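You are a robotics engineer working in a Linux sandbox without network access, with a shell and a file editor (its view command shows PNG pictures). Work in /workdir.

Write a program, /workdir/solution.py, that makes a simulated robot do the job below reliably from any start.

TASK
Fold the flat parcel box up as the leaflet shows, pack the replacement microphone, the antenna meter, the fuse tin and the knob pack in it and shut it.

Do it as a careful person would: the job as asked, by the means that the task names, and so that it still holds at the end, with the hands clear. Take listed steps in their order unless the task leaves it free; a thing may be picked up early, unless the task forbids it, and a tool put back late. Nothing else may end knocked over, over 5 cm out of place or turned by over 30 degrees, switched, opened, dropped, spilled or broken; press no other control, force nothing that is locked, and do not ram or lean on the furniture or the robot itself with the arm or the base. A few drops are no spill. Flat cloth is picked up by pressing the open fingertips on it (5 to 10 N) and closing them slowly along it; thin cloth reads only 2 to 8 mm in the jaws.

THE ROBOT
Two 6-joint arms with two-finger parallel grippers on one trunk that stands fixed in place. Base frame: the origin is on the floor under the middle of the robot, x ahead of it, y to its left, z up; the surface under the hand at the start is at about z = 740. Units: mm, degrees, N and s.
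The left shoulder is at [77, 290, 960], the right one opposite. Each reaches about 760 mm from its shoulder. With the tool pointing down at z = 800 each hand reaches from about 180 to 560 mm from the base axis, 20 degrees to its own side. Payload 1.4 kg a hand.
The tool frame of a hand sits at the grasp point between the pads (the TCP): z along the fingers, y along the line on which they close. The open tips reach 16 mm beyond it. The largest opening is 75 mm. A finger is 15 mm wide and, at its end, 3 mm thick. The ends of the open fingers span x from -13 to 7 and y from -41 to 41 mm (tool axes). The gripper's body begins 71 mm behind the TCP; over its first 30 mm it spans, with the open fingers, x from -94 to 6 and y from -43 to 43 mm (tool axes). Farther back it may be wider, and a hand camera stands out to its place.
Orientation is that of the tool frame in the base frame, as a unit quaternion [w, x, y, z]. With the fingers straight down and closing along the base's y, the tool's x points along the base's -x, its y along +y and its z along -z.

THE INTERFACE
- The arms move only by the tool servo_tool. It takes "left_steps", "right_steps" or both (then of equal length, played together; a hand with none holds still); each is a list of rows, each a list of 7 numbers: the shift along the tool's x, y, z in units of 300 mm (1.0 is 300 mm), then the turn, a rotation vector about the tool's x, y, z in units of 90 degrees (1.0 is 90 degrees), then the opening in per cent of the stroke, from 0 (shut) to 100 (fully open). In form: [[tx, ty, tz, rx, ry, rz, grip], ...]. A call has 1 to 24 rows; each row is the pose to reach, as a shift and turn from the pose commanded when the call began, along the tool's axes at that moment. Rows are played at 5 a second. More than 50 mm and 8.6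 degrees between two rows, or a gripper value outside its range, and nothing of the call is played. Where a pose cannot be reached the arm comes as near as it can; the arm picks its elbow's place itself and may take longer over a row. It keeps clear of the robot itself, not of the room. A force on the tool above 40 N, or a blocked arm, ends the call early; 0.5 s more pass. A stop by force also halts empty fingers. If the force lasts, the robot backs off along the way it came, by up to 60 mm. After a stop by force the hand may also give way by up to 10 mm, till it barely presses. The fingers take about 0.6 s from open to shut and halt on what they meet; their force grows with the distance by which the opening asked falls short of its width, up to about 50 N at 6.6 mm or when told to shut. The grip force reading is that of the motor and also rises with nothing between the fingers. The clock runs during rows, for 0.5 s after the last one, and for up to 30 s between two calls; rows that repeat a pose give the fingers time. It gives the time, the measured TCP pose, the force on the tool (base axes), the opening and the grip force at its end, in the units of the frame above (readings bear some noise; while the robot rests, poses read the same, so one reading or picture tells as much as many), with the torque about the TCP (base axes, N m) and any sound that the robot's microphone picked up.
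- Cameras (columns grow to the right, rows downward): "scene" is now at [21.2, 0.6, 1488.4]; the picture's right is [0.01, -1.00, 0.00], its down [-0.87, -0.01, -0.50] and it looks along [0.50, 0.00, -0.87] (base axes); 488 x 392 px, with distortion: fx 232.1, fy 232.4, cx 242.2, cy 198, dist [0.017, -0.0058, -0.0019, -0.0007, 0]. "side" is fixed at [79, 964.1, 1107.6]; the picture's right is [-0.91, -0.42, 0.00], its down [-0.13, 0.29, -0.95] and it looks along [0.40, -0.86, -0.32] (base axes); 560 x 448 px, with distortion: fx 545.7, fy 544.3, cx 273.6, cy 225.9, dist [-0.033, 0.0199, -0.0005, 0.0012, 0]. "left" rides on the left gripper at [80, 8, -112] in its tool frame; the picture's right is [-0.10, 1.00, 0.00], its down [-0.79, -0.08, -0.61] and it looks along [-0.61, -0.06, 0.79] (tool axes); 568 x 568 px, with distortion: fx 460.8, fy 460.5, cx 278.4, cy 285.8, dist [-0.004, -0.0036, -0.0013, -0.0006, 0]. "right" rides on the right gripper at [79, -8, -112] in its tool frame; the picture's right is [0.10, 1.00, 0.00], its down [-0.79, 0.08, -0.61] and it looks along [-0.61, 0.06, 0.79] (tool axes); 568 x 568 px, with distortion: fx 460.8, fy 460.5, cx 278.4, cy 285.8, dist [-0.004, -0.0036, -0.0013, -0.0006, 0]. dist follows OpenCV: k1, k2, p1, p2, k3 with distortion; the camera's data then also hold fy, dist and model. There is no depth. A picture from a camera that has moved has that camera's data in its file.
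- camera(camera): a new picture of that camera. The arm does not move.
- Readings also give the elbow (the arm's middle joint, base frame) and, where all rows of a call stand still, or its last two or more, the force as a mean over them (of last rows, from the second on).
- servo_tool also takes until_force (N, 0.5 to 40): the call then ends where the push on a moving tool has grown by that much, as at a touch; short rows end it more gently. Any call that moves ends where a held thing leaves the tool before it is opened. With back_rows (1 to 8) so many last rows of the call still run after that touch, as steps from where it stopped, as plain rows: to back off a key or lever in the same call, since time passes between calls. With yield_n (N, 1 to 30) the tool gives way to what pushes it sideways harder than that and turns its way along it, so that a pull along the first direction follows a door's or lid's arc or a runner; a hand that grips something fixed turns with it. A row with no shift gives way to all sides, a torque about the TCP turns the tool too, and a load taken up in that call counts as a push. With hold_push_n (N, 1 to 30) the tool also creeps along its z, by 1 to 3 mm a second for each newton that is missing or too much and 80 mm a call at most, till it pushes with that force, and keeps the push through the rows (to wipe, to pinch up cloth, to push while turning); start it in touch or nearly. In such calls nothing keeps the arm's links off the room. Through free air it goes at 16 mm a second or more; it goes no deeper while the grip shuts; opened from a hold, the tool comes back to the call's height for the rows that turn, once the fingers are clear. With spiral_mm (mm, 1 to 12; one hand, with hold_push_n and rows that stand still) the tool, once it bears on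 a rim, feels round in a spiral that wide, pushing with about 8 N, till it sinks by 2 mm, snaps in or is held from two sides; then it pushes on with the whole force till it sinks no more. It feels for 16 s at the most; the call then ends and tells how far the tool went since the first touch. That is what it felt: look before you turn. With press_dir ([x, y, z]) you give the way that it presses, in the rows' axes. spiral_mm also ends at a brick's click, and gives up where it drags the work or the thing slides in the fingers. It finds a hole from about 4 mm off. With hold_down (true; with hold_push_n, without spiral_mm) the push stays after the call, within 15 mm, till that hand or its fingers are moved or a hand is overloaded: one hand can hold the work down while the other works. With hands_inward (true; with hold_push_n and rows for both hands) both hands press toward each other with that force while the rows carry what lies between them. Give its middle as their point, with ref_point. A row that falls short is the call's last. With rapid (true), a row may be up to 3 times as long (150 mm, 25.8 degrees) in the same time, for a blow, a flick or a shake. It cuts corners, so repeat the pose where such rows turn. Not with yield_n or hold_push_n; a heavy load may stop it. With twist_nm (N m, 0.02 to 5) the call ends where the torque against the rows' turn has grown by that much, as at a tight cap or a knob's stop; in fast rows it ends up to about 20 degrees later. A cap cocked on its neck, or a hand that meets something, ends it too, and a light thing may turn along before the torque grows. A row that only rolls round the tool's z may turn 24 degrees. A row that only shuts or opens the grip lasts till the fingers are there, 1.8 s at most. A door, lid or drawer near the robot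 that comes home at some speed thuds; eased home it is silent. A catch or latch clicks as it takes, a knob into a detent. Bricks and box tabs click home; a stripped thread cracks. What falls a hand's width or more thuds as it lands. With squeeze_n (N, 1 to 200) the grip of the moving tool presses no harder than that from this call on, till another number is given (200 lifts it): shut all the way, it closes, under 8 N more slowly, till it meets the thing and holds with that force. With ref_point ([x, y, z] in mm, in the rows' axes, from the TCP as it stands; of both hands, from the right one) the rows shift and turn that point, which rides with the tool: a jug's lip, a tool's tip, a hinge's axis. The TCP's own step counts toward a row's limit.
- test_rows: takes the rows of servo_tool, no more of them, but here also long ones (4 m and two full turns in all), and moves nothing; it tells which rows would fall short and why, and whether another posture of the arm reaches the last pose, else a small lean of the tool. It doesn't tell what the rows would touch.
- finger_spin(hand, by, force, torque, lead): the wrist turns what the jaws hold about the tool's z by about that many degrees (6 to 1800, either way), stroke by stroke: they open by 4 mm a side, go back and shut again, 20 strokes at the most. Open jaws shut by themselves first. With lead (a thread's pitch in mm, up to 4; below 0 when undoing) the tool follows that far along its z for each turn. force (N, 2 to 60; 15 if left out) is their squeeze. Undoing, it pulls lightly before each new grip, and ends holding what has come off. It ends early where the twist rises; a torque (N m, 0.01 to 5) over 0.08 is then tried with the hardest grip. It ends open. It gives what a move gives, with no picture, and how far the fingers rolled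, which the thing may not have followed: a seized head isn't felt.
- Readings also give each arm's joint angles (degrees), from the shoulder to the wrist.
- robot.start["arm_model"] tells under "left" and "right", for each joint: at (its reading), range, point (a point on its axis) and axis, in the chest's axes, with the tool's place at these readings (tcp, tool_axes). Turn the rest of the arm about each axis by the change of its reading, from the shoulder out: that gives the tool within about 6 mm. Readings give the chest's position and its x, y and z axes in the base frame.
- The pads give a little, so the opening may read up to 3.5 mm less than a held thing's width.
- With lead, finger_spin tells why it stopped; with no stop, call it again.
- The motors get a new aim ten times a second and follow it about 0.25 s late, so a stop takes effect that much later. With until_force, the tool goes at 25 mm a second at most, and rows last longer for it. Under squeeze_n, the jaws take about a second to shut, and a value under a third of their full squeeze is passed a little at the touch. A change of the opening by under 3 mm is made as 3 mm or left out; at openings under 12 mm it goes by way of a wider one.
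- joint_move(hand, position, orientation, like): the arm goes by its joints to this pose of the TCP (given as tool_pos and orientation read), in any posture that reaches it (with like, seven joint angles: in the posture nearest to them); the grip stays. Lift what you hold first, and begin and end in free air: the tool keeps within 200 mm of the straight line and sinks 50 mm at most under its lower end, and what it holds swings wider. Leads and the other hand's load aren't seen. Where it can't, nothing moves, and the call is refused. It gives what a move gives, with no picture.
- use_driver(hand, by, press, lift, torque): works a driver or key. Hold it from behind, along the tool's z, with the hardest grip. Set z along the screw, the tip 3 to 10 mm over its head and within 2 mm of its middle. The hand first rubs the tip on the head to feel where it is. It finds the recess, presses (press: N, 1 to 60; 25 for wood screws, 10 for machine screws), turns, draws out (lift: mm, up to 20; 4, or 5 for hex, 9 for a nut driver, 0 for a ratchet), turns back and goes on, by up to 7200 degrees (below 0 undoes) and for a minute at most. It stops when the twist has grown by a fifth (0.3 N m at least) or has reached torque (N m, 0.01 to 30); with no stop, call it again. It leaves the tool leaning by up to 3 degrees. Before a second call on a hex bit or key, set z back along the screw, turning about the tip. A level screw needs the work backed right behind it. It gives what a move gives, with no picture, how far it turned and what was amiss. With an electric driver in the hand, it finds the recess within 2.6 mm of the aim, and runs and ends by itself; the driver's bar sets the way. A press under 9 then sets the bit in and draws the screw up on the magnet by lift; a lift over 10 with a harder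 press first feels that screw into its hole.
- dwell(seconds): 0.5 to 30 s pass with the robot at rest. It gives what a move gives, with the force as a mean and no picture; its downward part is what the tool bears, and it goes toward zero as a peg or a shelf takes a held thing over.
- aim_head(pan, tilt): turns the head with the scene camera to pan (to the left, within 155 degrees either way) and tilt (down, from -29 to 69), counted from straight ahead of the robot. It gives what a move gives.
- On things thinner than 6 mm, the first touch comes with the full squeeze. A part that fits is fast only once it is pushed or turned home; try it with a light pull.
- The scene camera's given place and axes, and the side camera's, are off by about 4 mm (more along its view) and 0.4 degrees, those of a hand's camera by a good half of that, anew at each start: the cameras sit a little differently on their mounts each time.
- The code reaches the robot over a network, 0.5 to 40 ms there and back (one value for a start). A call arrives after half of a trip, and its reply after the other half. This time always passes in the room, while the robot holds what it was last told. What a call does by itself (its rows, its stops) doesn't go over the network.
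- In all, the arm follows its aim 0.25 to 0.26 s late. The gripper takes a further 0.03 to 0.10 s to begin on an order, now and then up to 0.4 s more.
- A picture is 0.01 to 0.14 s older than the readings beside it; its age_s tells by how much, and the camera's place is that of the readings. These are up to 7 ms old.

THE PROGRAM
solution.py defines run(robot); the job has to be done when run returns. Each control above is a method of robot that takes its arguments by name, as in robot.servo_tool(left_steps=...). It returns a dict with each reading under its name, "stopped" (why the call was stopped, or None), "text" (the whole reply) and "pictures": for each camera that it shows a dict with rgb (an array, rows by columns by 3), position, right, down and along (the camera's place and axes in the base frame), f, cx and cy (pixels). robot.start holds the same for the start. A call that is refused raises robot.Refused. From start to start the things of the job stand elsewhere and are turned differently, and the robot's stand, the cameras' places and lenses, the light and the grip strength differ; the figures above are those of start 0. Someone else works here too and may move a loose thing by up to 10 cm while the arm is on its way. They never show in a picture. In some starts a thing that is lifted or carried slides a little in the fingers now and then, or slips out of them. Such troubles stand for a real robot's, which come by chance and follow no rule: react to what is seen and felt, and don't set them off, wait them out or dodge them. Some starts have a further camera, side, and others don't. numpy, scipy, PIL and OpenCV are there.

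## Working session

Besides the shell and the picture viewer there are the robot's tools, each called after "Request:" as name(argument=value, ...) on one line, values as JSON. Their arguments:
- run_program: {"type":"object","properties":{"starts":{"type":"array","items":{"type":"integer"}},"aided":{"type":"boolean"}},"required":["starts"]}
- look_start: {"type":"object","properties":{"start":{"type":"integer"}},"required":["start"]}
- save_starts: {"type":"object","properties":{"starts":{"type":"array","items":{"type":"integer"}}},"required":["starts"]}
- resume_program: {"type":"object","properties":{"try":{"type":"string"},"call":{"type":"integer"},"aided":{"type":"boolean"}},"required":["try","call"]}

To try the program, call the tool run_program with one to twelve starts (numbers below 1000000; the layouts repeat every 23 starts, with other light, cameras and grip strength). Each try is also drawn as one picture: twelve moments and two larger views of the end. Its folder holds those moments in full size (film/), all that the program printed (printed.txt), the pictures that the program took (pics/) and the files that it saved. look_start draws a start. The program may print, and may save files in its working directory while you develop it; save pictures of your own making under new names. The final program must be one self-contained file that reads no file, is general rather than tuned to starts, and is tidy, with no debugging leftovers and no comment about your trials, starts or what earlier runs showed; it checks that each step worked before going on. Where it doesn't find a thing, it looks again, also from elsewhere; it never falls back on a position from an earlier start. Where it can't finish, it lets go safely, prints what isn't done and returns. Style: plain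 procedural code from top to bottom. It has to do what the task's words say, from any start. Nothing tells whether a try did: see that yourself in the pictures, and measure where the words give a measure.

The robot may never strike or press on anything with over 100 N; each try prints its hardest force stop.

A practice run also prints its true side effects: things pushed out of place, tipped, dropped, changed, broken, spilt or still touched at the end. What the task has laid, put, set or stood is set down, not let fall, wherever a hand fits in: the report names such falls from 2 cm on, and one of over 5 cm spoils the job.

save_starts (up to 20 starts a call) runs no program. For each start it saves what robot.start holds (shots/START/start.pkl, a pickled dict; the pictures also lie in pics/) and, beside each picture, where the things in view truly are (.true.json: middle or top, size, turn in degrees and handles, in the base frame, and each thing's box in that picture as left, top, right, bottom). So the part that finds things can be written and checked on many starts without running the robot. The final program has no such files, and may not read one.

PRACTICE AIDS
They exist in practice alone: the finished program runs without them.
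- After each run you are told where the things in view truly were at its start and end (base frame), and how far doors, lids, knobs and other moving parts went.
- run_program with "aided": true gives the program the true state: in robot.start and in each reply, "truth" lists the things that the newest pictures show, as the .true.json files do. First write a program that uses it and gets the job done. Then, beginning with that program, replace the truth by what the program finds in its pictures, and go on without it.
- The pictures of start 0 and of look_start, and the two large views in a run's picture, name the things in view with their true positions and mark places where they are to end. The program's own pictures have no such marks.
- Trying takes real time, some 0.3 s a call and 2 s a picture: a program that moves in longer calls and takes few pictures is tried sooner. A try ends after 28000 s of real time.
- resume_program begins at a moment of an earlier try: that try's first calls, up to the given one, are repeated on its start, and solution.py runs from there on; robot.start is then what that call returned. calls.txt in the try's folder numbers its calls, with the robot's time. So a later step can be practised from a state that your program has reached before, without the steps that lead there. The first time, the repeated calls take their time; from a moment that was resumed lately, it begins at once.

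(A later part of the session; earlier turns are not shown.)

```bash
cd /workdir && cat src/c_see.py
```

```text
# ---------------------------------------------------------------- the box

def mirrored(half):
    return half + [(-u, v) for u, v in half[::-1]]


# Box frame: u away from the robot, v toward the lid, z up from the table.
# Each panel: its parent, a point of its crease, the crease's axis and its outline on the flat blank.
PANELS = {
    'base': (None, None, None, mirrored([(96.5, -79), (96.5, 79)])),
    'front': ('base', (0, -79), (-1, 0), mirrored([(97, -140.2), (97, -79)])),
    'top': ('front', (0, -140.2), (-1, 0), mirrored([(93.7, -146.7), (93.7, -140.2)])),
    'inner': ('top', (0, -146.7), (-1, 0), mirrored(
        [(37, -205.5), (38, -208.5), (68, -208.5), (69, -205.5), (91, -205.5), (93.5, -146.7)])),
    'back': ('base', (0, 79), (1, 0), mirrored([(97, 79), (97, 140.2)])),
    'lid': ('back', (0, 140.2), (1, 0), mirrored([(91.5, 140.2), (91.5, 288.3)])),
    'flap': ('lid', (0, 288.3), (1, 0), mirrored([(87, 288.3), (76, 341.3)])),
}
for end, e in (('near', -1), ('far', 1)):
    PANELS[end + ' side'] = ('base', (96.5 * e, 0), (0, -e),
                             [(u * e, v) for u, v in [(96.5, -75.8), (157.6, -75.8), (157.6, 75.8), (96.5, 75.8)]])
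    for wall, w in (('front', -1), ('back', 1)):
        PANELS['%s %s ear' % (end, wall)] = (end + ' side', (0, 75.8 * w), (w, 0), [
            (u * e, v * w) for u, v in [(99, 75.8), (155.5, 75.8), (155.5, 115), (145.5, 135.6), (99, 135.6)]])
    PANELS[end + ' wing'] = ('lid', (91.5 * e, 0), (0, -e), [(u * e, v) for u, v in [
        (91.5, 146.5), (102, 148), (114, 156), (128, 174), (145, 204), (145, 261), (91.5, 282)]])
BLANK = np.array(mirrored([
    (0, -205.5), (37, -205.5), (38, -208.5), (68, -208.5), (69, -205.5), (91, -205.5), (93.7, -140.2),
    (97, -140.2), (97, -135.6), (145.5, -135.6), (155.5, -115), (155.5, -75.8), (157.6, -75.8), (157.6, 75.8),
    (155.5, 75.8), (155.5, 115), (145.5, 135.6), (97, 135.6), (97, 140.2), (91.5, 140.2), (91.5, 146.5),
    (102, 148), (114, 156), (128, 174), (145, 204), (145, 261), (91.5, 282), (91.5, 288.3), (87, 288.3),
    (76, 341.3), (0, 341.3)]))
CREASES = [[(-96, -79), (96, -79)], [(-96, 79), (96, 79)], [(-96, 140.2), (96, 140.2)], [(-90, 288.3), (90, 288.3)]]
for e in (-1, 1):
    CREASES += [[(96.5 * e, -76), (96.5 * e, 76)], [(91.5 * e, 150), (91.5 * e, 280)],
                [(36 * e, -71.4), (70 * e, -71.4)]]
    for w in (-1, 1):
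        CREASES += [[(100 * e, 75.8 * w), (154 * e, 75.8 * w)], [(98.3 * e, 78 * w), (98.3 * e, 134 * w)]]
CARD = 2.7


def heading(pose=None):
    return rot(Z, (S['box'] if pose is None else pose)[2])


def way(u, v, z):
    return heading() @ [u, v, z]


def to_room(points, pose=None):
    pose = S['box'] if pose is None else pose
    return np.asarray(points, float) @ heading(pose).T + [pose[0], pose[1], TABLE]


def place(u, v, z):
    return to_room([u, v, z])


def folded(name, fold):
    """The turn and shift that bring a panel of the flat blank to its place, with the creases at these angles."""
    parent, point, axis, outline = PANELS[name]
    if parent is None:
        return np.eye(3), 1.5 * Z
    R, shift = folded(parent, fold)
    bend, point = rot([*axis, 0], fold[name]), np.r_[point, 0]
    return R @ bend, shift + R @ (point - bend @ point)


def on_panel(name, point, along, camera, **angles):
    """A tool pose given on a panel of the flat blank: its place, the fingers' direction and the camera's side."""
    R, shift = folded(name, {**S['fold'], **angles})
    return to_room(R @ point + shift), frame(heading() @ R @ along, heading() @ R @ camera)


def along_line(corners, step):
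    """Points along a line of corners on the flat blank, with the normal to the right of each."""
    points, normals = [], []
    corners = np.asarray(corners, float)
    for a, b in zip(corners[:-1], corners[1:]):
        length = np.linalg.norm(b - a)
        for s in np.arange(3, length - 2.9, step) if length >= 8 else []:
            points.append([*a + (b - a) * s / length, CARD])
            normals.append([(b - a)[1] / length, -(b - a)[0] / length, 0])
    return np.array(points), np.array(normals)


# ---------------------------------------------------------------- cameras

NAILS = np.array([[5.9, -39.2, 15], [5.9, 39.2, 15]])      # the open fingers' corners that the camera sees


def hand_mount(hand, error):
    s = SIDE[hand]
    right = unit([-.098 * s, .995, 0])
    along = unit([-.6126, -.06 * s, .7882])
    return error[:3] + [80, 8 * s, -112.3], turn(error[3:]) @ np.array([right, np.cross(along, right), along]).T


def hand_camera(hand, q, arm=None):
    """True place and axes of a hand's camera at the joint readings q."""
    arm = arm or ARM[hand]
    p, R = forward(hand, q + arm['offset'])[:2]
    spot, axes = hand_mount(hand, arm['mount'])
    return p + arm['shift'] + R @ spot, R @ axes


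def nudged(camera, by):
    """A camera shifted and turned about a point near the fingertips."""
    p, C = camera
    R = turn(by[3:])
    return p + 140 * (C[:, 2] - R @ C[:, 2]) + by[:3], R @ C


def project(picture, points, camera=None):
    p, C = camera or picture['camera']
    local = (points - p) @ C
    depth = np.maximum(local[..., 2], 1.)
    x, y = np.clip(local[..., 0] / depth, -2, 2), np.clip(local[..., 1] / depth, -2, 2)
    k1, k2, p1, p2, k3 = picture['dist']
    r2 = x * x + y * y
    bulge = 1 + r2 * (k1 + r2 * (k2 + r2 * k3))
    return np.stack([picture['f'] * (x * bulge + 2 * p1 * x * y + p2 * (r2 + 2 * x * x)) + picture['cx'],
                     picture['fy'] * (y * bulge + p1 * (r2 + 2 * y * y) + 2 * p2 * x * y) + picture['cy']], -1)


def prepare(picture, name, arms):
    """A picture with its camera's true place, its colours and the parts of it that the robot hides."""
    rgb = gaussian_filter(picture['rgb'].astype(np.float32), (.8, .8, 0))
    light = rgb.mean(-1)
    axes = np.array([picture['right'], picture['down'], picture['along']]).T
    picture = dict(picture, name=name, arms=arms, smooth=rgb, light=np.log(light + 5),
                   brown=(rgb[..., 0] - rgb[..., 2]) / (light + 15),
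                   camera=hand_camera(name, arms[name][0]) if name in SIDE else (np.array(picture['position']), axes))
    picture['hidden'] = covered(picture)
    size = .25 if name in SIDE else 1
    picture['card'] = cv2.resize(card_mask(picture), None, fx=size, fy=size, interpolation=cv2.INTER_AREA)
    return picture


def photo(name):
    picture = call('camera', camera=name)['pictures'][name]
    return prepare(picture, name, {hand: (joints(hand), opening(hand)) for hand in SIDE})


def sample(image, pixels):
    return map_coordinates(image, [pixels[..., 1], pixels[..., 0]], order=1, mode='nearest')


def in_view(picture, pixels, border=6):
    return ((pixels > border) & (pixels < np.array(picture['light'].shape[::-1]) - 1 - border)).all(-1)


def card_mask(picture):
    """+1 where the picture shows card, -1 where it shows something else, 0 where the fingers hide it."""
    return np.where(picture['hidden'] > 0, 0, np.where(picture['brown'] > .33, 1, -1)).astype(np.float32)


def overhead(picture, image, xs, ys, height=0.):
    """An image redrawn as seen from above, one pixel for each of the places xs by ys."""
    grid = np.stack(np.meshgrid(xs, ys, [TABLE + height], indexing='ij'), -1)[:, :, 0]
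    pixels = project(picture, grid).astype(np.float32)
    return cv2.remap(image, pixels[..., 0], pixels[..., 1], cv2.INTER_LINEAR)


def match_blank(picture, yaws):
    """The pose at which the blank's outline best covers the card in a picture, and the share covered."""
    xs, ys = np.arange(-300, 1200, 4.), np.arange(-900, 1300, 4.)
    seen = overhead(picture, card_mask(picture), xs, ys, CARD)
    best = (-np.inf, None)
    for yaw in yaws:
        shape = np.zeros((191, 191), np.uint8)
        corners = (BLANK @ rot(Z, yaw)[:2, :2].T)[:, ::-1] / 4 + 95
        cv2.fillPoly(shape, [np.round(corners).astype(np.int32)], 1)
        pattern = 2. * shape - cv2.dilate(shape, np.ones((11, 11)))
        score = cv2.matchTemplate(seen, pattern.astype(np.float32), cv2.TM_CCORR) / shape.sum()
        i, j = np.unravel_index(score.argmax(), score.shape)
        best = max(best, (score[i, j], (xs[i + 95], ys[j + 95], yaw)), key=lambda pair: pair[0])
    return np.array(best[1], float), best[0]


def find_marks(picture, camera, points, normals, reach, line):
    """Search across the blank's rim (or, with line, its creases) for where the picture shows it."""
    at = project(picture, points, camera)
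    tangent = project(picture, points + np.cross(Z, normals), camera) - at
    tangent /= np.linalg.norm(tangent, axis=1, keepdims=True) + 1e-9
    across = tangent[:, ::-1] * [1, -1]
    across *= np.sign(((project(picture, points + normals, camera) - at) * across).sum(1, keepdims=True))
    s = np.arange(-reach - 6, reach + 6.1, .5)
    strip = (at[:, None, None] + across[:, None, None] * s[:, None, None]
             + tangent[:, None, None] * np.arange(-3, 3.1, 1.5)[:, None])
    if line:
        strength = gaussian_filter1d(sample(picture['light'], strip).mean(-1), 5, order=2) / .0003
    else:
        card = picture['brown'] * np.exp(picture['light'] / 2)
        strength = -gaussian_filter1d(sample(card, strip).mean(-1), 2, order=1) / .12
    strength[sample(picture['hidden'], strip).any(-1)] = 0
    strength[:, :12] = strength[:, -12:] = 0
    k = (strength * np.exp(-.5 * (s / reach) ** 2)).argmax(1)
    before, peak, after = (strength[np.arange(len(k)), k + i] for i in (-1, 0, 1))
    good = in_view(picture, at) & (peak > 1) & (np.minimum(before, after) > 0)
    shift = s[k] + np.clip((after - before) / np.maximum(2 * peak - before - after, 1e-6), -2, 2) / 4
    return good, at + across * shift[:, None], across * (.6 if line else 1)


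def blank_marks(picture, camera, pose, reach):
    """Points of the flat blank, the pixels where they are seen and the direction in which that is known."""
    groups = [along_line(BLANK, 4)]
    if reach <= 12 and picture['name'] in SIDE:
        groups.append([np.vstack(part) for part in zip(*(along_line(line, 6) for line in CREASES))])
    found = []
    for line, (points, normals) in enumerate(groups):
        good, pixels, across = find_marks(picture, camera, to_room(points, pose), normals @ heading(pose).T, reach, line)
        found.append((points[good], pixels[good], across[good]))
    return [np.vstack(part) for part in zip(*found)]


def misfit(picture, camera, pose, marks):
    points, pixels, across = marks
    return ((project(picture, to_room(points, pose), camera) - pixels) * across).sum(1)


def fit_view(picture, pose):
    """Marks of the flat blank in a hand's picture whose camera may be some degrees off, or None."""
    weights = picture['card']
    rim = to_room(along_line(BLANK, 4)[0], pose)
    trials = []
    for spin in range(-9, 10, 3):
        camera = nudged(picture['camera'], np.r_[0, 0, 0, picture['camera'][1][:, 2] * spin])
        shape = np.zeros(np.array(weights.shape) + 48, np.uint8)
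        cv2.fillPoly(shape, [np.round(project(picture, rim, camera) / 4 + 24).astype(np.int32)], 1)
        score = cv2.matchTemplate(shape.astype(np.float32), weights, cv2.TM_CCORR)
        trials.append((score.max(), spin, np.array(np.unravel_index(score.argmax(), score.shape)) - 24))
    _, spin, shift = max(trials, key=lambda trial: trial[0])
    p, C = picture['camera']
    tilt = C @ [-np.degrees(4 * shift[0] / picture['f']), np.degrees(4 * shift[1] / picture['f']), spin]
    by = np.r_[140 * (turn(tilt) @ C[:, 2] - C[:, 2]), tilt]
    for reach in (24, 16, 12, 8, 5, 4):
        marks = blank_marks(picture, nudged(picture['camera'], by), pose, reach)
        by = least_squares(lambda x: np.r_[misfit(picture, nudged(picture['camera'], x), pose, marks),
                                           x[:3] / 10, x[3:] / 4],
                           by, loss='cauchy', f_scale=max(.7, reach / 6)).x
    errors = np.abs(misfit(picture, nudged(picture['camera'], by), pose, marks))
    return marks if len(errors) > 90 and np.median(errors) < .5 else None


def find_nails(hand, pictures):
    """The pixels of the open fingers' corners, from several pictures with changing background."""
    if len(pictures) < 4:
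        return None
    light = np.percentile([picture['smooth'].mean(-1) for picture in pictures], 70, axis=0)
    seen = []
    for x, y in project(pictures[0], NAILS, hand_mount(hand, np.zeros(6))).astype(int):
        patch = cv2.resize(light[y - 30:y + 40, x - 30:x + 30], None, fx=4, fy=4, interpolation=cv2.INTER_CUBIC)
        dark, bright = np.percentile(patch, 5), np.median(patch[:20])
        rows, columns = np.nonzero(patch < (dark + bright) / 2)
        if bright < 2 * dark or rows.min() < 8:
            return None
        top = rows <= rows.min() + 10
        seen.append([x - 30.4 + columns[top].mean() / 4, y - 30.4 + rows.min() / 4])
    return hand, pictures[0], np.array(seen)


def calibrate(hands, views):
    """Fit the joints' offsets, the arms' places, the cameras' mounts and the blank's pose to the views."""
    spread = np.r_[[1.] * 3, [3.] * 3, 12, 2.5, 8, [1.5] * 3, [.25] * 3]

    nails = [find_nails(hand, [picture for picture, marks in views if picture['name'] == hand]) for hand in hands]
    nails = [found for found in nails if found]

    def unpack(x):
        return {hand: dict(offset=y[:6], shift=y[6:9], mount=y[9:])
                for hand, y in zip(hands, x[3:].reshape(-1, 15))}

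    def errors(x):
        arms = unpack(x)
        parts = [misfit(picture, hand_camera(picture['name'], picture['arms'][picture['name']][0], arms[picture['name']]), x[:3], marks)
                 for picture, marks in views if picture['name'] in hands]
        parts += [8 * (project(picture, NAILS, hand_mount(hand, arms[hand]['mount'])) - seen).ravel()
                  for hand, picture, seen in nails]
        known = np.r_[(x[:3] - S['first seen']) / [6, 6, 1], (x[3:].reshape(-1, 15) / spread).ravel()]
        return np.r_[np.concatenate(parts) / 8, known]

    x = np.r_[S['box'], np.concatenate([ARM[hand][key] for hand in hands for key in ('offset', 'shift', 'mount')])]
    x = least_squares(errors, x, loss='soft_l1').x
    S['box'] = x[:3]
    for hand, values in unpack(x).items():
        ARM[hand].update(values)
    return np.median(np.abs(errors(x))) * 8
```

```bash
cd /workdir && cat src/cc_track.py src/cd_things.py
```

```text
# ---------------------------------------------------------------- following the box as it is folded

NAMES = list(PANELS)
CUT, CREASE, SLOT = range(3)


def outline_marks():
    """Points on the panels' edges: panel, kind, place on the flat blank and outward normal."""
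    rows = [(0, SLOT, u * e, -71.4, 0, 1) for u in range(40, 68, 6) for e in (-1, 1)]
    for index, (name, (parent, point, axis, outline)) in enumerate(PANELS.items()):
        corners = np.array(outline, float)
        hinges = [(other, np.array(panel[1]), np.array(panel[2])) for other, panel in PANELS.items()
                  if name in (other, panel[0]) and panel[0]]
        for a, b in zip(corners, np.roll(corners, -1, 0)):
            length = np.linalg.norm(b - a)
            normal = np.array([b[1] - a[1], a[0] - b[0]]) / max(length, 1e-9)
            normal *= np.sign(cv2.contourArea(corners.astype(np.float32), True))
            for share in (np.arange(int(length / 6)) + .5) / max(int(length / 6), 1) if length > 9 else []:
                p = a + (b - a) * share
                on = [other for other, at, axis in hinges if abs((p - at) @ axis[::-1]) < .1
                      and cv2.pointPolygonTest(np.array(PANELS[other][3], np.float32), tuple(p), True) > -.2]
                if on in ([], [name]):
                    rows.append((index, CREASE if on else CUT, *p, *normal))
    rows = np.array(rows)
    level = np.zeros((len(rows), 1))
    return rows[:, 0].astype(int), rows[:, 1], np.c_[rows[:, 2:4], level], np.c_[rows[:, 4:], level]


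MARK_PANEL, MARK_KIND, MARK_POINT, MARK_NORMAL = outline_marks()
STENCILS = [cv2.fillPoly(np.zeros((700, 700), np.uint8), [np.round(np.array(panel[3]) + 350).astype(np.int32)], 1)
            for panel in PANELS.values()]


def panel_frames(pose, fold):
    """For every panel, the turn and shift from the flat blank to its place in the room."""
    frames = {'base': (heading(pose), to_room(1.5 * Z, pose))}
    for name, (parent, point, axis, outline) in list(PANELS.items())[1:]:
        R, shift = frames[parent]
        bend, point = turn(np.r_[axis, 0] * fold[name]), np.r_[point, 0]
        frames[name] = R @ bend, shift + R @ (point - bend @ point)
    return [np.array(part) for part in zip(*frames.values())]


def lay(frames, panels, points, shifted=True):
    return np.einsum('nij,nj->ni', frames[0][panels], points) + shifted * frames[1][panels]


def covered(picture):
    """Where the robot's own hands and arms hide the room in a picture."""
    mask = np.zeros(picture['light'].shape, np.uint8)
    for hand, (q, gap) in picture['arms'].items():
        if hand == picture['name']:
            mount = hand_mount(hand, ARM[hand]['mount'])
            finger = [(17, -7, 3), (-20, -36, 9), (-54, -62, 23), (-72, -62, 23)]
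            for s in (-1, 1):
                for pair in zip(finger[:-1], finger[1:]):
                    corners = [(x, s * (gap / 2 + y), z) for z, back, thick in pair for x in (7, back) for y in (0, thick)]
                    cv2.fillConvexPoly(mask, cv2.convexHull(project(picture, np.array(corners), mount).astype(np.int32)), 1)
            mask[int(picture['cy']) + 134:] = 1
        else:
            middles, radii = balls(hand, q + ARM[hand]['offset'], gap)
            middles = middles + ARM[hand]['shift']
            depths = (middles - picture['camera'][0]) @ picture['camera'][1][:, 2]
            for at, radius, depth in zip(project(picture, middles).astype(int), radii, depths):
                if depth > 40:
                    cv2.circle(mask, tuple(at.tolist()), int((radius + 5) * picture['f'] / depth), 1, -1)
    return cv2.dilate(mask, np.ones((9, 9) if picture['name'] in SIDE else (3, 3)))


def visible_marks(picture, camera, frames, fold, chosen):
    """Of the chosen marks, those in sight: their numbers, places on the blank, pixels, directions and looks."""
    index = np.nonzero(chosen)[0]
    panels, kinds, outward = MARK_PANEL[index], MARK_KIND[index], MARK_NORMAL[index]
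    eyes = np.einsum('nji,nj->ni', frames[0], camera[0] - frames[1])
    faces = np.sign(eyes[:, 2])
    parents = np.array([NAMES.index(panel[0] or 'base') for panel in PANELS.values()])[panels]
    half = np.radians([fold.get(name, 0.) for name in NAMES])[panels, None] / 2
    inside = (faces[panels] > 0) & (faces[parents] > 0)
    crease = kinds == CREASE
    flat = crease & (np.abs(half[:, 0]) < .1) & (faces[panels] == faces[parents])
    bisector = np.cos(half) * Z - np.sin(half) * outward
    offset = np.where(crease[:, None], bisector * np.where(inside[:, None], 1 / np.cos(np.minimum(half, 1)), -1),
                      faces[panels, None] * Z)
    points = MARK_POINT[index] + 1.5 * offset
    places = lay(frames, panels, points)
    rays = np.einsum('mji,nj->mni', frames[0], places - camera[0])
    share = -eyes[:, 2, None] / np.where(np.abs(rays[..., 2]) < 1e-6, 1e-6, rays[..., 2])
    hits = np.clip(eyes[:, None, :2] + share[..., None] * rays[..., :2] + 350.5, 0, 699).astype(int)
    hidden = np.zeros(len(index), bool)
    for panel, stencil in enumerate(STENCILS):
        hidden |= ((stencil[hits[panel, :, 1], hits[panel, :, 0]] > 0) & (share[panel] > 0) & (panels != panel)
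                   & ((1 - share[panel]) * np.linalg.norm(rays[panel], axis=1) > 1) & ~(crease & (parents == panel)))
    at = project(picture, places, camera)
    tangent = project(picture, lay(frames, panels, points + np.cross(Z, outward)), camera) - at
    scale = np.linalg.norm(tangent, axis=1, keepdims=True) + 1e-9
    across = tangent[:, ::-1] * [1, -1] / scale
    away = np.where((crease & ~flat)[:, None], -bisector, outward)
    across *= np.sign(((project(picture, lay(frames, panels, points + away), camera) - at) * across).sum(1) + 1e-9)[:, None]
    band = ((project(picture, lay(frames, panels, points - 3 * offset), camera) - at) * across).sum(1)
    keep = ~hidden & in_view(picture, at) & (sample(picture['hidden'], at) == 0) & ((places - camera[0]) @ camera[1][:, 2] > 30)
    parts = dict(index=index, points=points, at=at, across=across, band=np.maximum(band, 0) * (kinds == CUT),
                 line=flat | (kinds == SLOT), rim=(kinds == CUT) | (crease & (faces[panels] != faces[parents])),
                 length=3 * scale[:, 0])
    return {key: part[keep] for key, part in parts.items()}


def profiles(picture, marks, reach):
    """How much the picture looks like each mark's edge, at every half pixel across it."""
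    s = np.arange(-reach - 5, reach + 5.1, .5)
    along = marks['across'][:, ::-1] * [1, -1] * np.clip(marks['length'], 1.5, 8)[:, None]
    strip = (marks['at'][:, None, None] + marks['across'][:, None, None] * s[:, None, None]
             + along[:, None, None] * np.linspace(-1, 1, 5)[:, None])
    outer = strip + (marks['across'] * marks['band'][:, None])[:, None, None]
    slope = lambda key, pixels: gaussian_filter1d(sample(picture[key], pixels).mean(-1), 1.5, order=1) * 2
    step = (np.tanh(np.abs(slope('light', strip)) / .08) + np.tanh(np.abs(slope('light', outer)) / .08)) / 2
    rim = np.tanh(np.maximum(-slope('brown', outer), 0) / .08)
    line = np.tanh(np.maximum(gaussian_filter1d(sample(picture['light'], strip).mean(-1), 4, order=2), 0) / .0012)
    score = np.where(marks['line'][:, None], .7 * line, .7 * step + rim * marks['rim'][:, None]) - .25
    score[sample(picture['hidden'], strip[:, :, 2]) > 0] = 0
    return s[10:-10], score[:, 10:-10]


RIMS = [np.c_[points, np.zeros(len(points))] for points in (
    np.vstack([np.linspace(a, b, int(np.linalg.norm(np.subtract(b, a)) / 15) + 1, endpoint=False)
               for a, b in zip(panel[3], panel[3][1:] + panel[3][:1])]) for panel in PANELS.values())]


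def moved_by(creases):
    """Which marks lie on panels that these creases move."""
    def hangs(name):
        return name in creases or (name != 'base' and hangs(PANELS[name][0]))
    return np.array([hangs(name) for name in NAMES])[MARK_PANEL]


def likeness(picture, camera, pose, fold, chosen, weight):
    """How well the box, so placed and folded, explains the edges and the card's colour in a picture."""
    frames = panel_frames(pose, fold)
    marks = visible_marks(picture, camera, frames, fold, chosen)
    score = 0.
    if len(marks['at']):
        s, found = profiles(picture, marks, 4 if picture['name'] in SIDE else 1)
        found = ((found + .25) * np.exp(-.5 * (s / s[-1]) ** 2)).max(1)
        score = weight * np.where(MARK_KIND[marks['index']] == CUT, np.interp(found, (.15, .55, 1.4), (-1.5, 0, 1)),
                                  np.interp(found, (.05, .28, 1.2), (-1, 0, 1))).sum()
    shrink = len(picture['card']) / len(picture['light'])
    shape = np.zeros(picture['card'].shape, np.uint8)
    for R, shift, rim in zip(*frames, RIMS):
        pixels = (project(picture, rim @ R.T + shift, camera) + .5) * shrink - .5
        cv2.fillPoly(shape, [np.round(pixels * 8).astype(np.int32)], 1, shift=3)
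    return score + (.15 if shrink < 1 else .3) * picture['card'][shape > 0].sum()


def shift_box(picture, pose, fold, chosen, spread):
    """The pose within some spread of the given one at which most of the box's edges fall on the picture's."""
    camera, frames = picture['camera'], panel_frames(pose, fold)
    marks = visible_marks(picture, camera, frames, fold, chosen)
    if len(marks['at']) < 12:
        return pose
    places = lay(frames, MARK_PANEL[marks['index']], marks['points'])
    middle = places.mean(0)
    slopes = np.array([((project(picture, places + step, camera) - marks['at']) * marks['across']).sum(1)
                       for step in (X, Y, np.radians(np.cross(Z, places - middle)))])
    steps = np.linspace(-2.5, 2.5, 31) * spread
    trials = np.stack(np.meshgrid(steps, steps, steps[::3] / 5), -1).reshape(-1, 3)
    s, found = profiles(picture, marks, int(min(np.abs(trials @ slopes).max(), 80)) + 2)
    found = gaussian_filter1d(found, max(1., np.abs(slopes[:2]).mean() * spread / 4))
    cells = np.clip(np.round((trials @ slopes - s[0]) * 2).astype(int), 0, len(s) - 1)
    score = found[np.arange(len(found)), cells].sum(1) - ((trials * [1, 1, 5] / spread) ** 2).sum(1)
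    dx, dy, spin = trials[score.argmax()]
    return np.r_[(rot(Z, spin) @ (to_room(0 * Z, pose) - middle) + middle)[:2] + [dx, dy], pose[2] + spin]


def scan_creases(picture, camera, pose, fold, ranges):
    """The angles within these ranges that fit best. A crease and the one that hangs on it are tried together."""
    fold = dict(fold)
    for name in [name for name in NAMES if name in ranges]:
        group = [name] + [other for other in ranges if (name, other) in (('back', 'lid'), ('front', 'inner'))]
        chosen = moved_by(group)
        spans = [ranges[key] for key in group]
        for count in (9, 7, 7) if len(group) > 1 else (int(np.ptp(spans) / 2) + 3, 5):
            grids = [np.linspace(*span, count) for span in spans]
            trials = np.stack(np.meshgrid(*grids), -1).reshape(-1, len(group))
            if len(group) > 1 and name == 'back':
                trials[:, 1] -= trials[:, 0] - trials[:, 0].mean()
            weight = min(1., 2.5 / (grids[0][1] - grids[0][0])) ** 2
            scores = [likeness(picture, camera, pose, {**fold, **dict(zip(group, trial))}, chosen, weight)
                      - 1e-3 * np.abs(trial - [fold[key] for key in group]).sum() for trial in trials]
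            best = trials[np.argmax(scores)]
            spans = [(angle - 1.3 * (grid[1] - grid[0]), angle + 1.3 * (grid[1] - grid[0])) for angle, grid in zip(best, grids)]
        fold.update(zip(group, best))
    return fold


def fit_box(picture, pose, fold, ranges, spread):
    """Fit the box's pose and its creases' angles to a picture."""
    loose = [name for name in NAMES if name in ranges or (abs(fold.get(name, 0)) > 5 and name not in ('top', 'inner'))]
    before = np.r_[pose, 0, 0, 0, [fold[name] for name in loose]]
    doubt = np.r_[spread, spread, spread / 5, 2, .6, .6, [np.ptp(ranges[name]) / 3 if name in ranges else 1.5 for name in loose]]
    unpack = lambda x: (nudged(picture['camera'], np.r_[0, 0, x[3:6], 0]), x[:3], {**fold, **dict(zip(loose, x[6:]))})
    x = before.copy()
    x[:3] = shift_box(picture, pose, fold, ~moved_by(ranges), spread)
    scale = 1. if picture['name'] in SIDE else .4
    for attempt in range(2):
        angles = scan_creases(picture, *unpack(x), ranges)
        x[6:] = [angles[name] for name in loose]
        for reach in 7 * scale, 4 * scale, 3 * scale:
            camera, at, angles = unpack(x)
            marks = visible_marks(picture, camera, panel_frames(at, angles), angles, MARK_PANEL >= 0)
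            if len(marks['at']) < 10:
                return None
            s, found = profiles(picture, marks, round(reach))
            k = (found * np.exp(-.5 * (s / reach) ** 2)).argmax(1)
            strength = np.clip(found[np.arange(len(k)), k], 0, 1)
            seen = marks['at'] + marks['across'] * s[k, None]

            def errors(x):
                camera, at, angles = unpack(x)
                places = lay(panel_frames(at, angles), MARK_PANEL[marks['index']], marks['points'])
                misses = ((project(picture, places, camera) - seen) * marks['across']).sum(1) / scale / 1.5
                return np.r_[np.arcsinh(misses) * np.sqrt(strength) / 2, (x - before) / doubt]

            fit = least_squares(errors, x, max_nfev=8)
            x = fit.x
    camera, at, angles = unpack(x)
    matched = found[:, np.abs(s) <= 2 * scale].max(1) > .15
    unsure = np.sqrt(np.diag(np.linalg.inv(fit.jac.T @ fit.jac)))
    shares = {name: matched[moved_by([name])[marks['index']]] for name in ranges}
    return dict(pose=at, fold=angles, camera=camera, lift=x[3], share=matched.mean(), count=matched.sum(),
                unsure=dict(zip(loose, unsure[6:]), pose=unsure[:2].max()),
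                shares={name: part.sum() / max(len(part), 6) for name, part in shares.items()})


# ---------------------------------------------------------------- the table, the leaflet and the things to pack

def oblong(start, end, half):
    return [(start, -half), (end, -half), (end, half), (start, half)]


# Each thing: its length, width and height, the outline of its body and that of a pale patch on its top.
ITEMS = {
    'fuse tin': ((58, 38, 18), oblong(-29, 29, 19), None),
    'knob pack': ((66, 40, 20), oblong(-33, 33, 20), None),
    'microphone': ((78, 48, 24), [(-38.5, -11), (-31, -18.2), (24, -22.5), (33, -18.5), (38.5, -10), (38.5, 10),
                                  (33, 18.5), (24, 22.5), (-31, 18.2), (-38.5, 11)], oblong(3, 29, 17)),
    'antenna meter': ((86, 44, 22), oblong(-35, 35, 22), oblong(0, 31, 18)),
}
DARK = ['microphone', 'antenna meter']


def find_table(picture):
    """The x of the table's near edge and the y of its right edge."""
    tint = np.log(picture['smooth'] + 8)

    def edge(xs, ys, axis, share):
        slope = gaussian_filter1d(overhead(picture, tint, xs, ys), 1, axis=axis, order=1)
        strength = np.linalg.norm(np.median(slope, axis=1 - axis), axis=1)
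        return (xs, ys)[axis][np.argmax(strength >= share * strength.max())]

    x, y = S['box'][:2]
    right = edge(np.arange(x - 120, x + 260, 3.), np.arange(y - 330, y - 650, -3.), 1, .8)
    return edge(np.arange(x - 90, 140, -3.), np.arange(right + 10, y - 170, 3.), 0, .3), right


def find_leaflet(picture):
    """The two ends of the leaflet's foot, the right one first, or None."""
    xs, ys = np.arange(S['box'][0] + 100, 1000, 3.), np.arange(-250, 800, 3.)
    pale = overhead(picture, picture['smooth'].min(-1) * (picture['hidden'] == 0), xs, ys)
    white = cv2.morphologyEx((pale > .72 * np.percentile(pale, 97)).astype(np.uint8), cv2.MORPH_CLOSE, np.ones((5, 5)))
    count, labels, stats = cv2.connectedComponentsWithStats(white)[:3]
    if count < 2 or stats[1:, 4].max() < 1500:
        return None
    sheet = labels == 1 + stats[1:, 4].argmax()
    rim = np.c_[xs[sheet.argmax(0)], ys][sheet.any(0)]
    trials = [(np.abs(rim[:, 0] - x - slope * (rim[:, 1] - y)) < 5)
              for x, y in rim[::4] for slope in np.arange(-.4, .41, .02)]
    foot = rim[max(trials, key=np.sum)]
    line = np.polyfit(foot[:, 1], foot[:, 0], 1)
    return np.array([[np.polyval(line, y), y] for y in (foot[0, 1], foot[-1, 1])])


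def corners_of(name, pose, margin=0.):
    """The eight corners of a thing that lies on the table."""
    length, width, height = ITEMS[name][0]
    return to_room([[*corner, z] for z in (0, height)
                    for corner in oblong(-length / 2 - margin, length / 2 + margin, width / 2 + margin)], pose)


def blot(picture, mask, points):
    cv2.fillConvexPoly(mask, cv2.convexHull(np.round(project(picture, points)).astype(np.int32)), 1)


def box_shape(picture, margin=5):
    """Where the box is in a picture."""
    mask = np.zeros(picture['light'].shape, np.uint8)
    for R, shift, rim in zip(*panel_frames(S['box'], S['fold']), RIMS):
        blot(picture, mask, rim @ R.T + shift)
    return cv2.dilate(mask, np.ones((margin, margin)))


def colours(picture, name, skip):
    """The picture's colours against the table's, and how much each pixel has those of a thing."""
    tint = np.log(picture['smooth'] + 12)
    grey = (skip == 0) & (np.ptp(tint, axis=-1) < .3)
    tint -= np.median(tint[grey], axis=0) if grey.any() else 0
    red, green, blue = np.moveaxis(tint, -1, 0)
    reds, yellows, cards = np.clip([(red - green - .35) / .3, (green - blue - .45) / .2, (red - blue - .3) / .15], 0, 1)
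    dark = .4 * np.clip(np.abs(green) / .4, 0, 1) * (1 - cards) - cards
    hue = {'fuse tin': reds - yellows, 'knob pack': yellows - reds}.get(name, dark)
    return np.dstack([tint, hue * (1 - skip)]).astype(np.float32)


def rim_of(outline):
    """Points along a closed outline, with their outward normals."""
    points, normals = along_line(outline + outline[:1], 4)
    return points * [1, 1, 0], normals


def match_item(picture, name, centre, reach, yaws, skip, floor=0.):
    """The pose within reach of a place at which a thing's edges and colours best fit a picture, and how well."""
    (length, width, height), outline, patch = ITEMS[name]
    step = 1. if picture['name'] in SIDE else 2.
    count, border = 2 * int(reach / step) + 1, int(48 / step)
    span = (np.arange(count + 2 * border) - count // 2 - border) * step
    layers, bins = colours(picture, name, skip), np.radians(np.arange(0, 360, 15))
    edges, rises = {}, []
    for z in floor, floor + height:
        view = overhead(picture, layers, centre[0] + span, centre[1] + span, z)
        seen = overhead(picture, 1 - skip.astype(np.float32), centre[0] + span, centre[1] + span, z) > .99
        down, right = (cv2.Sobel(view[..., :3], -1, axis, 1 - axis) / 4 for axis in (0, 1))
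        slopes = [down * np.cos(angle) + right * np.sin(angle) for angle in bins[:12]]
        sizes = np.linalg.norm(slopes, axis=-1)
        contrast = np.maximum(sizes - .7 * np.roll(sizes, 6, 0), 0)
        edges[z] = np.where(seen, contrast / (contrast + .25), .08)
    rises = np.sign(np.sum(slopes, axis=-1)) * edges[z]

    def gather(images, points, normals):
        cells = np.round(points[:, :2] / step).astype(int) + border
        kinds = np.round(np.degrees(np.arctan2(normals[:, 1], normals[:, 0])) / 15).astype(int) % len(images)
        return sum(images[k][i:i + count, j:j + count] for k, (i, j) in zip(kinds, cells))

    eye = picture['camera'][0] - np.r_[centre[:2], TABLE]
    inside = np.array([[u, v, 0] for u in np.linspace(-.38, .38, 7) * length for v in np.linspace(-.35, .35, 4) * width])
    falls, best = np.r_[-rises, rises], (-np.inf, None)
    for yaw in yaws:
        R = rot(Z, yaw)
        points, normals = (part @ R.T for part in rim_of(outline))
        facing = ((eye - points) * normals).sum(1) > 0
        score = (gather(edges[z], points, normals) + gather(edges[floor], points[facing], normals[facing])) / (len(points) + facing.sum())
        if patch:
            points, normals = (part @ R.T for part in rim_of(patch))
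            score = .6 * score + .4 * gather(falls, points, normals) / len(points)
        score = score + .5 * gather([view[..., 3]], inside @ R.T, inside) / len(inside)
        cell = np.unravel_index(score.argmax(), score.shape)
        best = max(best, (score[cell], np.r_[centre[:2] + span[border:][list(cell)], yaw]), key=lambda pair: pair[0])
    return best[1], best[0]


def fit_item(picture, name, centre, reach, skip, floor=0.):
    pose, score = match_item(picture, name, centre, reach, range(0, 360 if name in DARK else 180, 6), skip, floor)
    return match_item(picture, name, pose, 6, pose[2] + np.arange(-5, 6), skip, floor)


def spot_items(picture, names):
    """Where the scene camera sees these things on the table."""
    near, right = S['table']
    inside = np.zeros(picture['light'].shape, np.uint8)
    blot(picture, inside, np.array([[x, y, TABLE + z] for x in (near + 6, 760) for y in (right + 6, 300) for z in (0, 20)]))
    skip = (1 - inside) | picture['hidden'] | box_shape(picture)
    blot(picture, skip, leaflet_points(15))
    found, names = {}, list(names)
    for name in set(S['items']) - set(names):
        blot(picture, skip, corners_of(name, S['items'][name], 4))
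    while names:
        rivals = [name for name in names if name not in DARK][:1] or names
        fits = {name: fit_item(picture, name, np.array([(near + 760) / 2, right + 250]), 280, skip) for name in rivals}
        name = max(fits, key=lambda name: fits[name][1])
        print('   spot', name, fits[name][0], round(fits[name][1], 2))
        if fits[name][1] > (.42 if name in DARK else .62):
            found[name] = fits[name][0]
            blot(picture, skip, corners_of(name, found[name], 4))
        names.remove(name)
    return found


def leaflet_points(margin=0.):
    """Points on the leaflet, which leans back from its foot."""
    a, b = np.c_[S['leaflet'], [TABLE, TABLE]]
    along = unit(b - a)
    slope = np.cross(along, Z) * np.cos(np.radians(55)) + Z * np.sin(np.radians(55))
    return np.vstack([np.linspace(a - margin * along, b + margin * along, 22) + s * slope
                      for s in np.linspace(-margin, 310 + margin, 16)])
```

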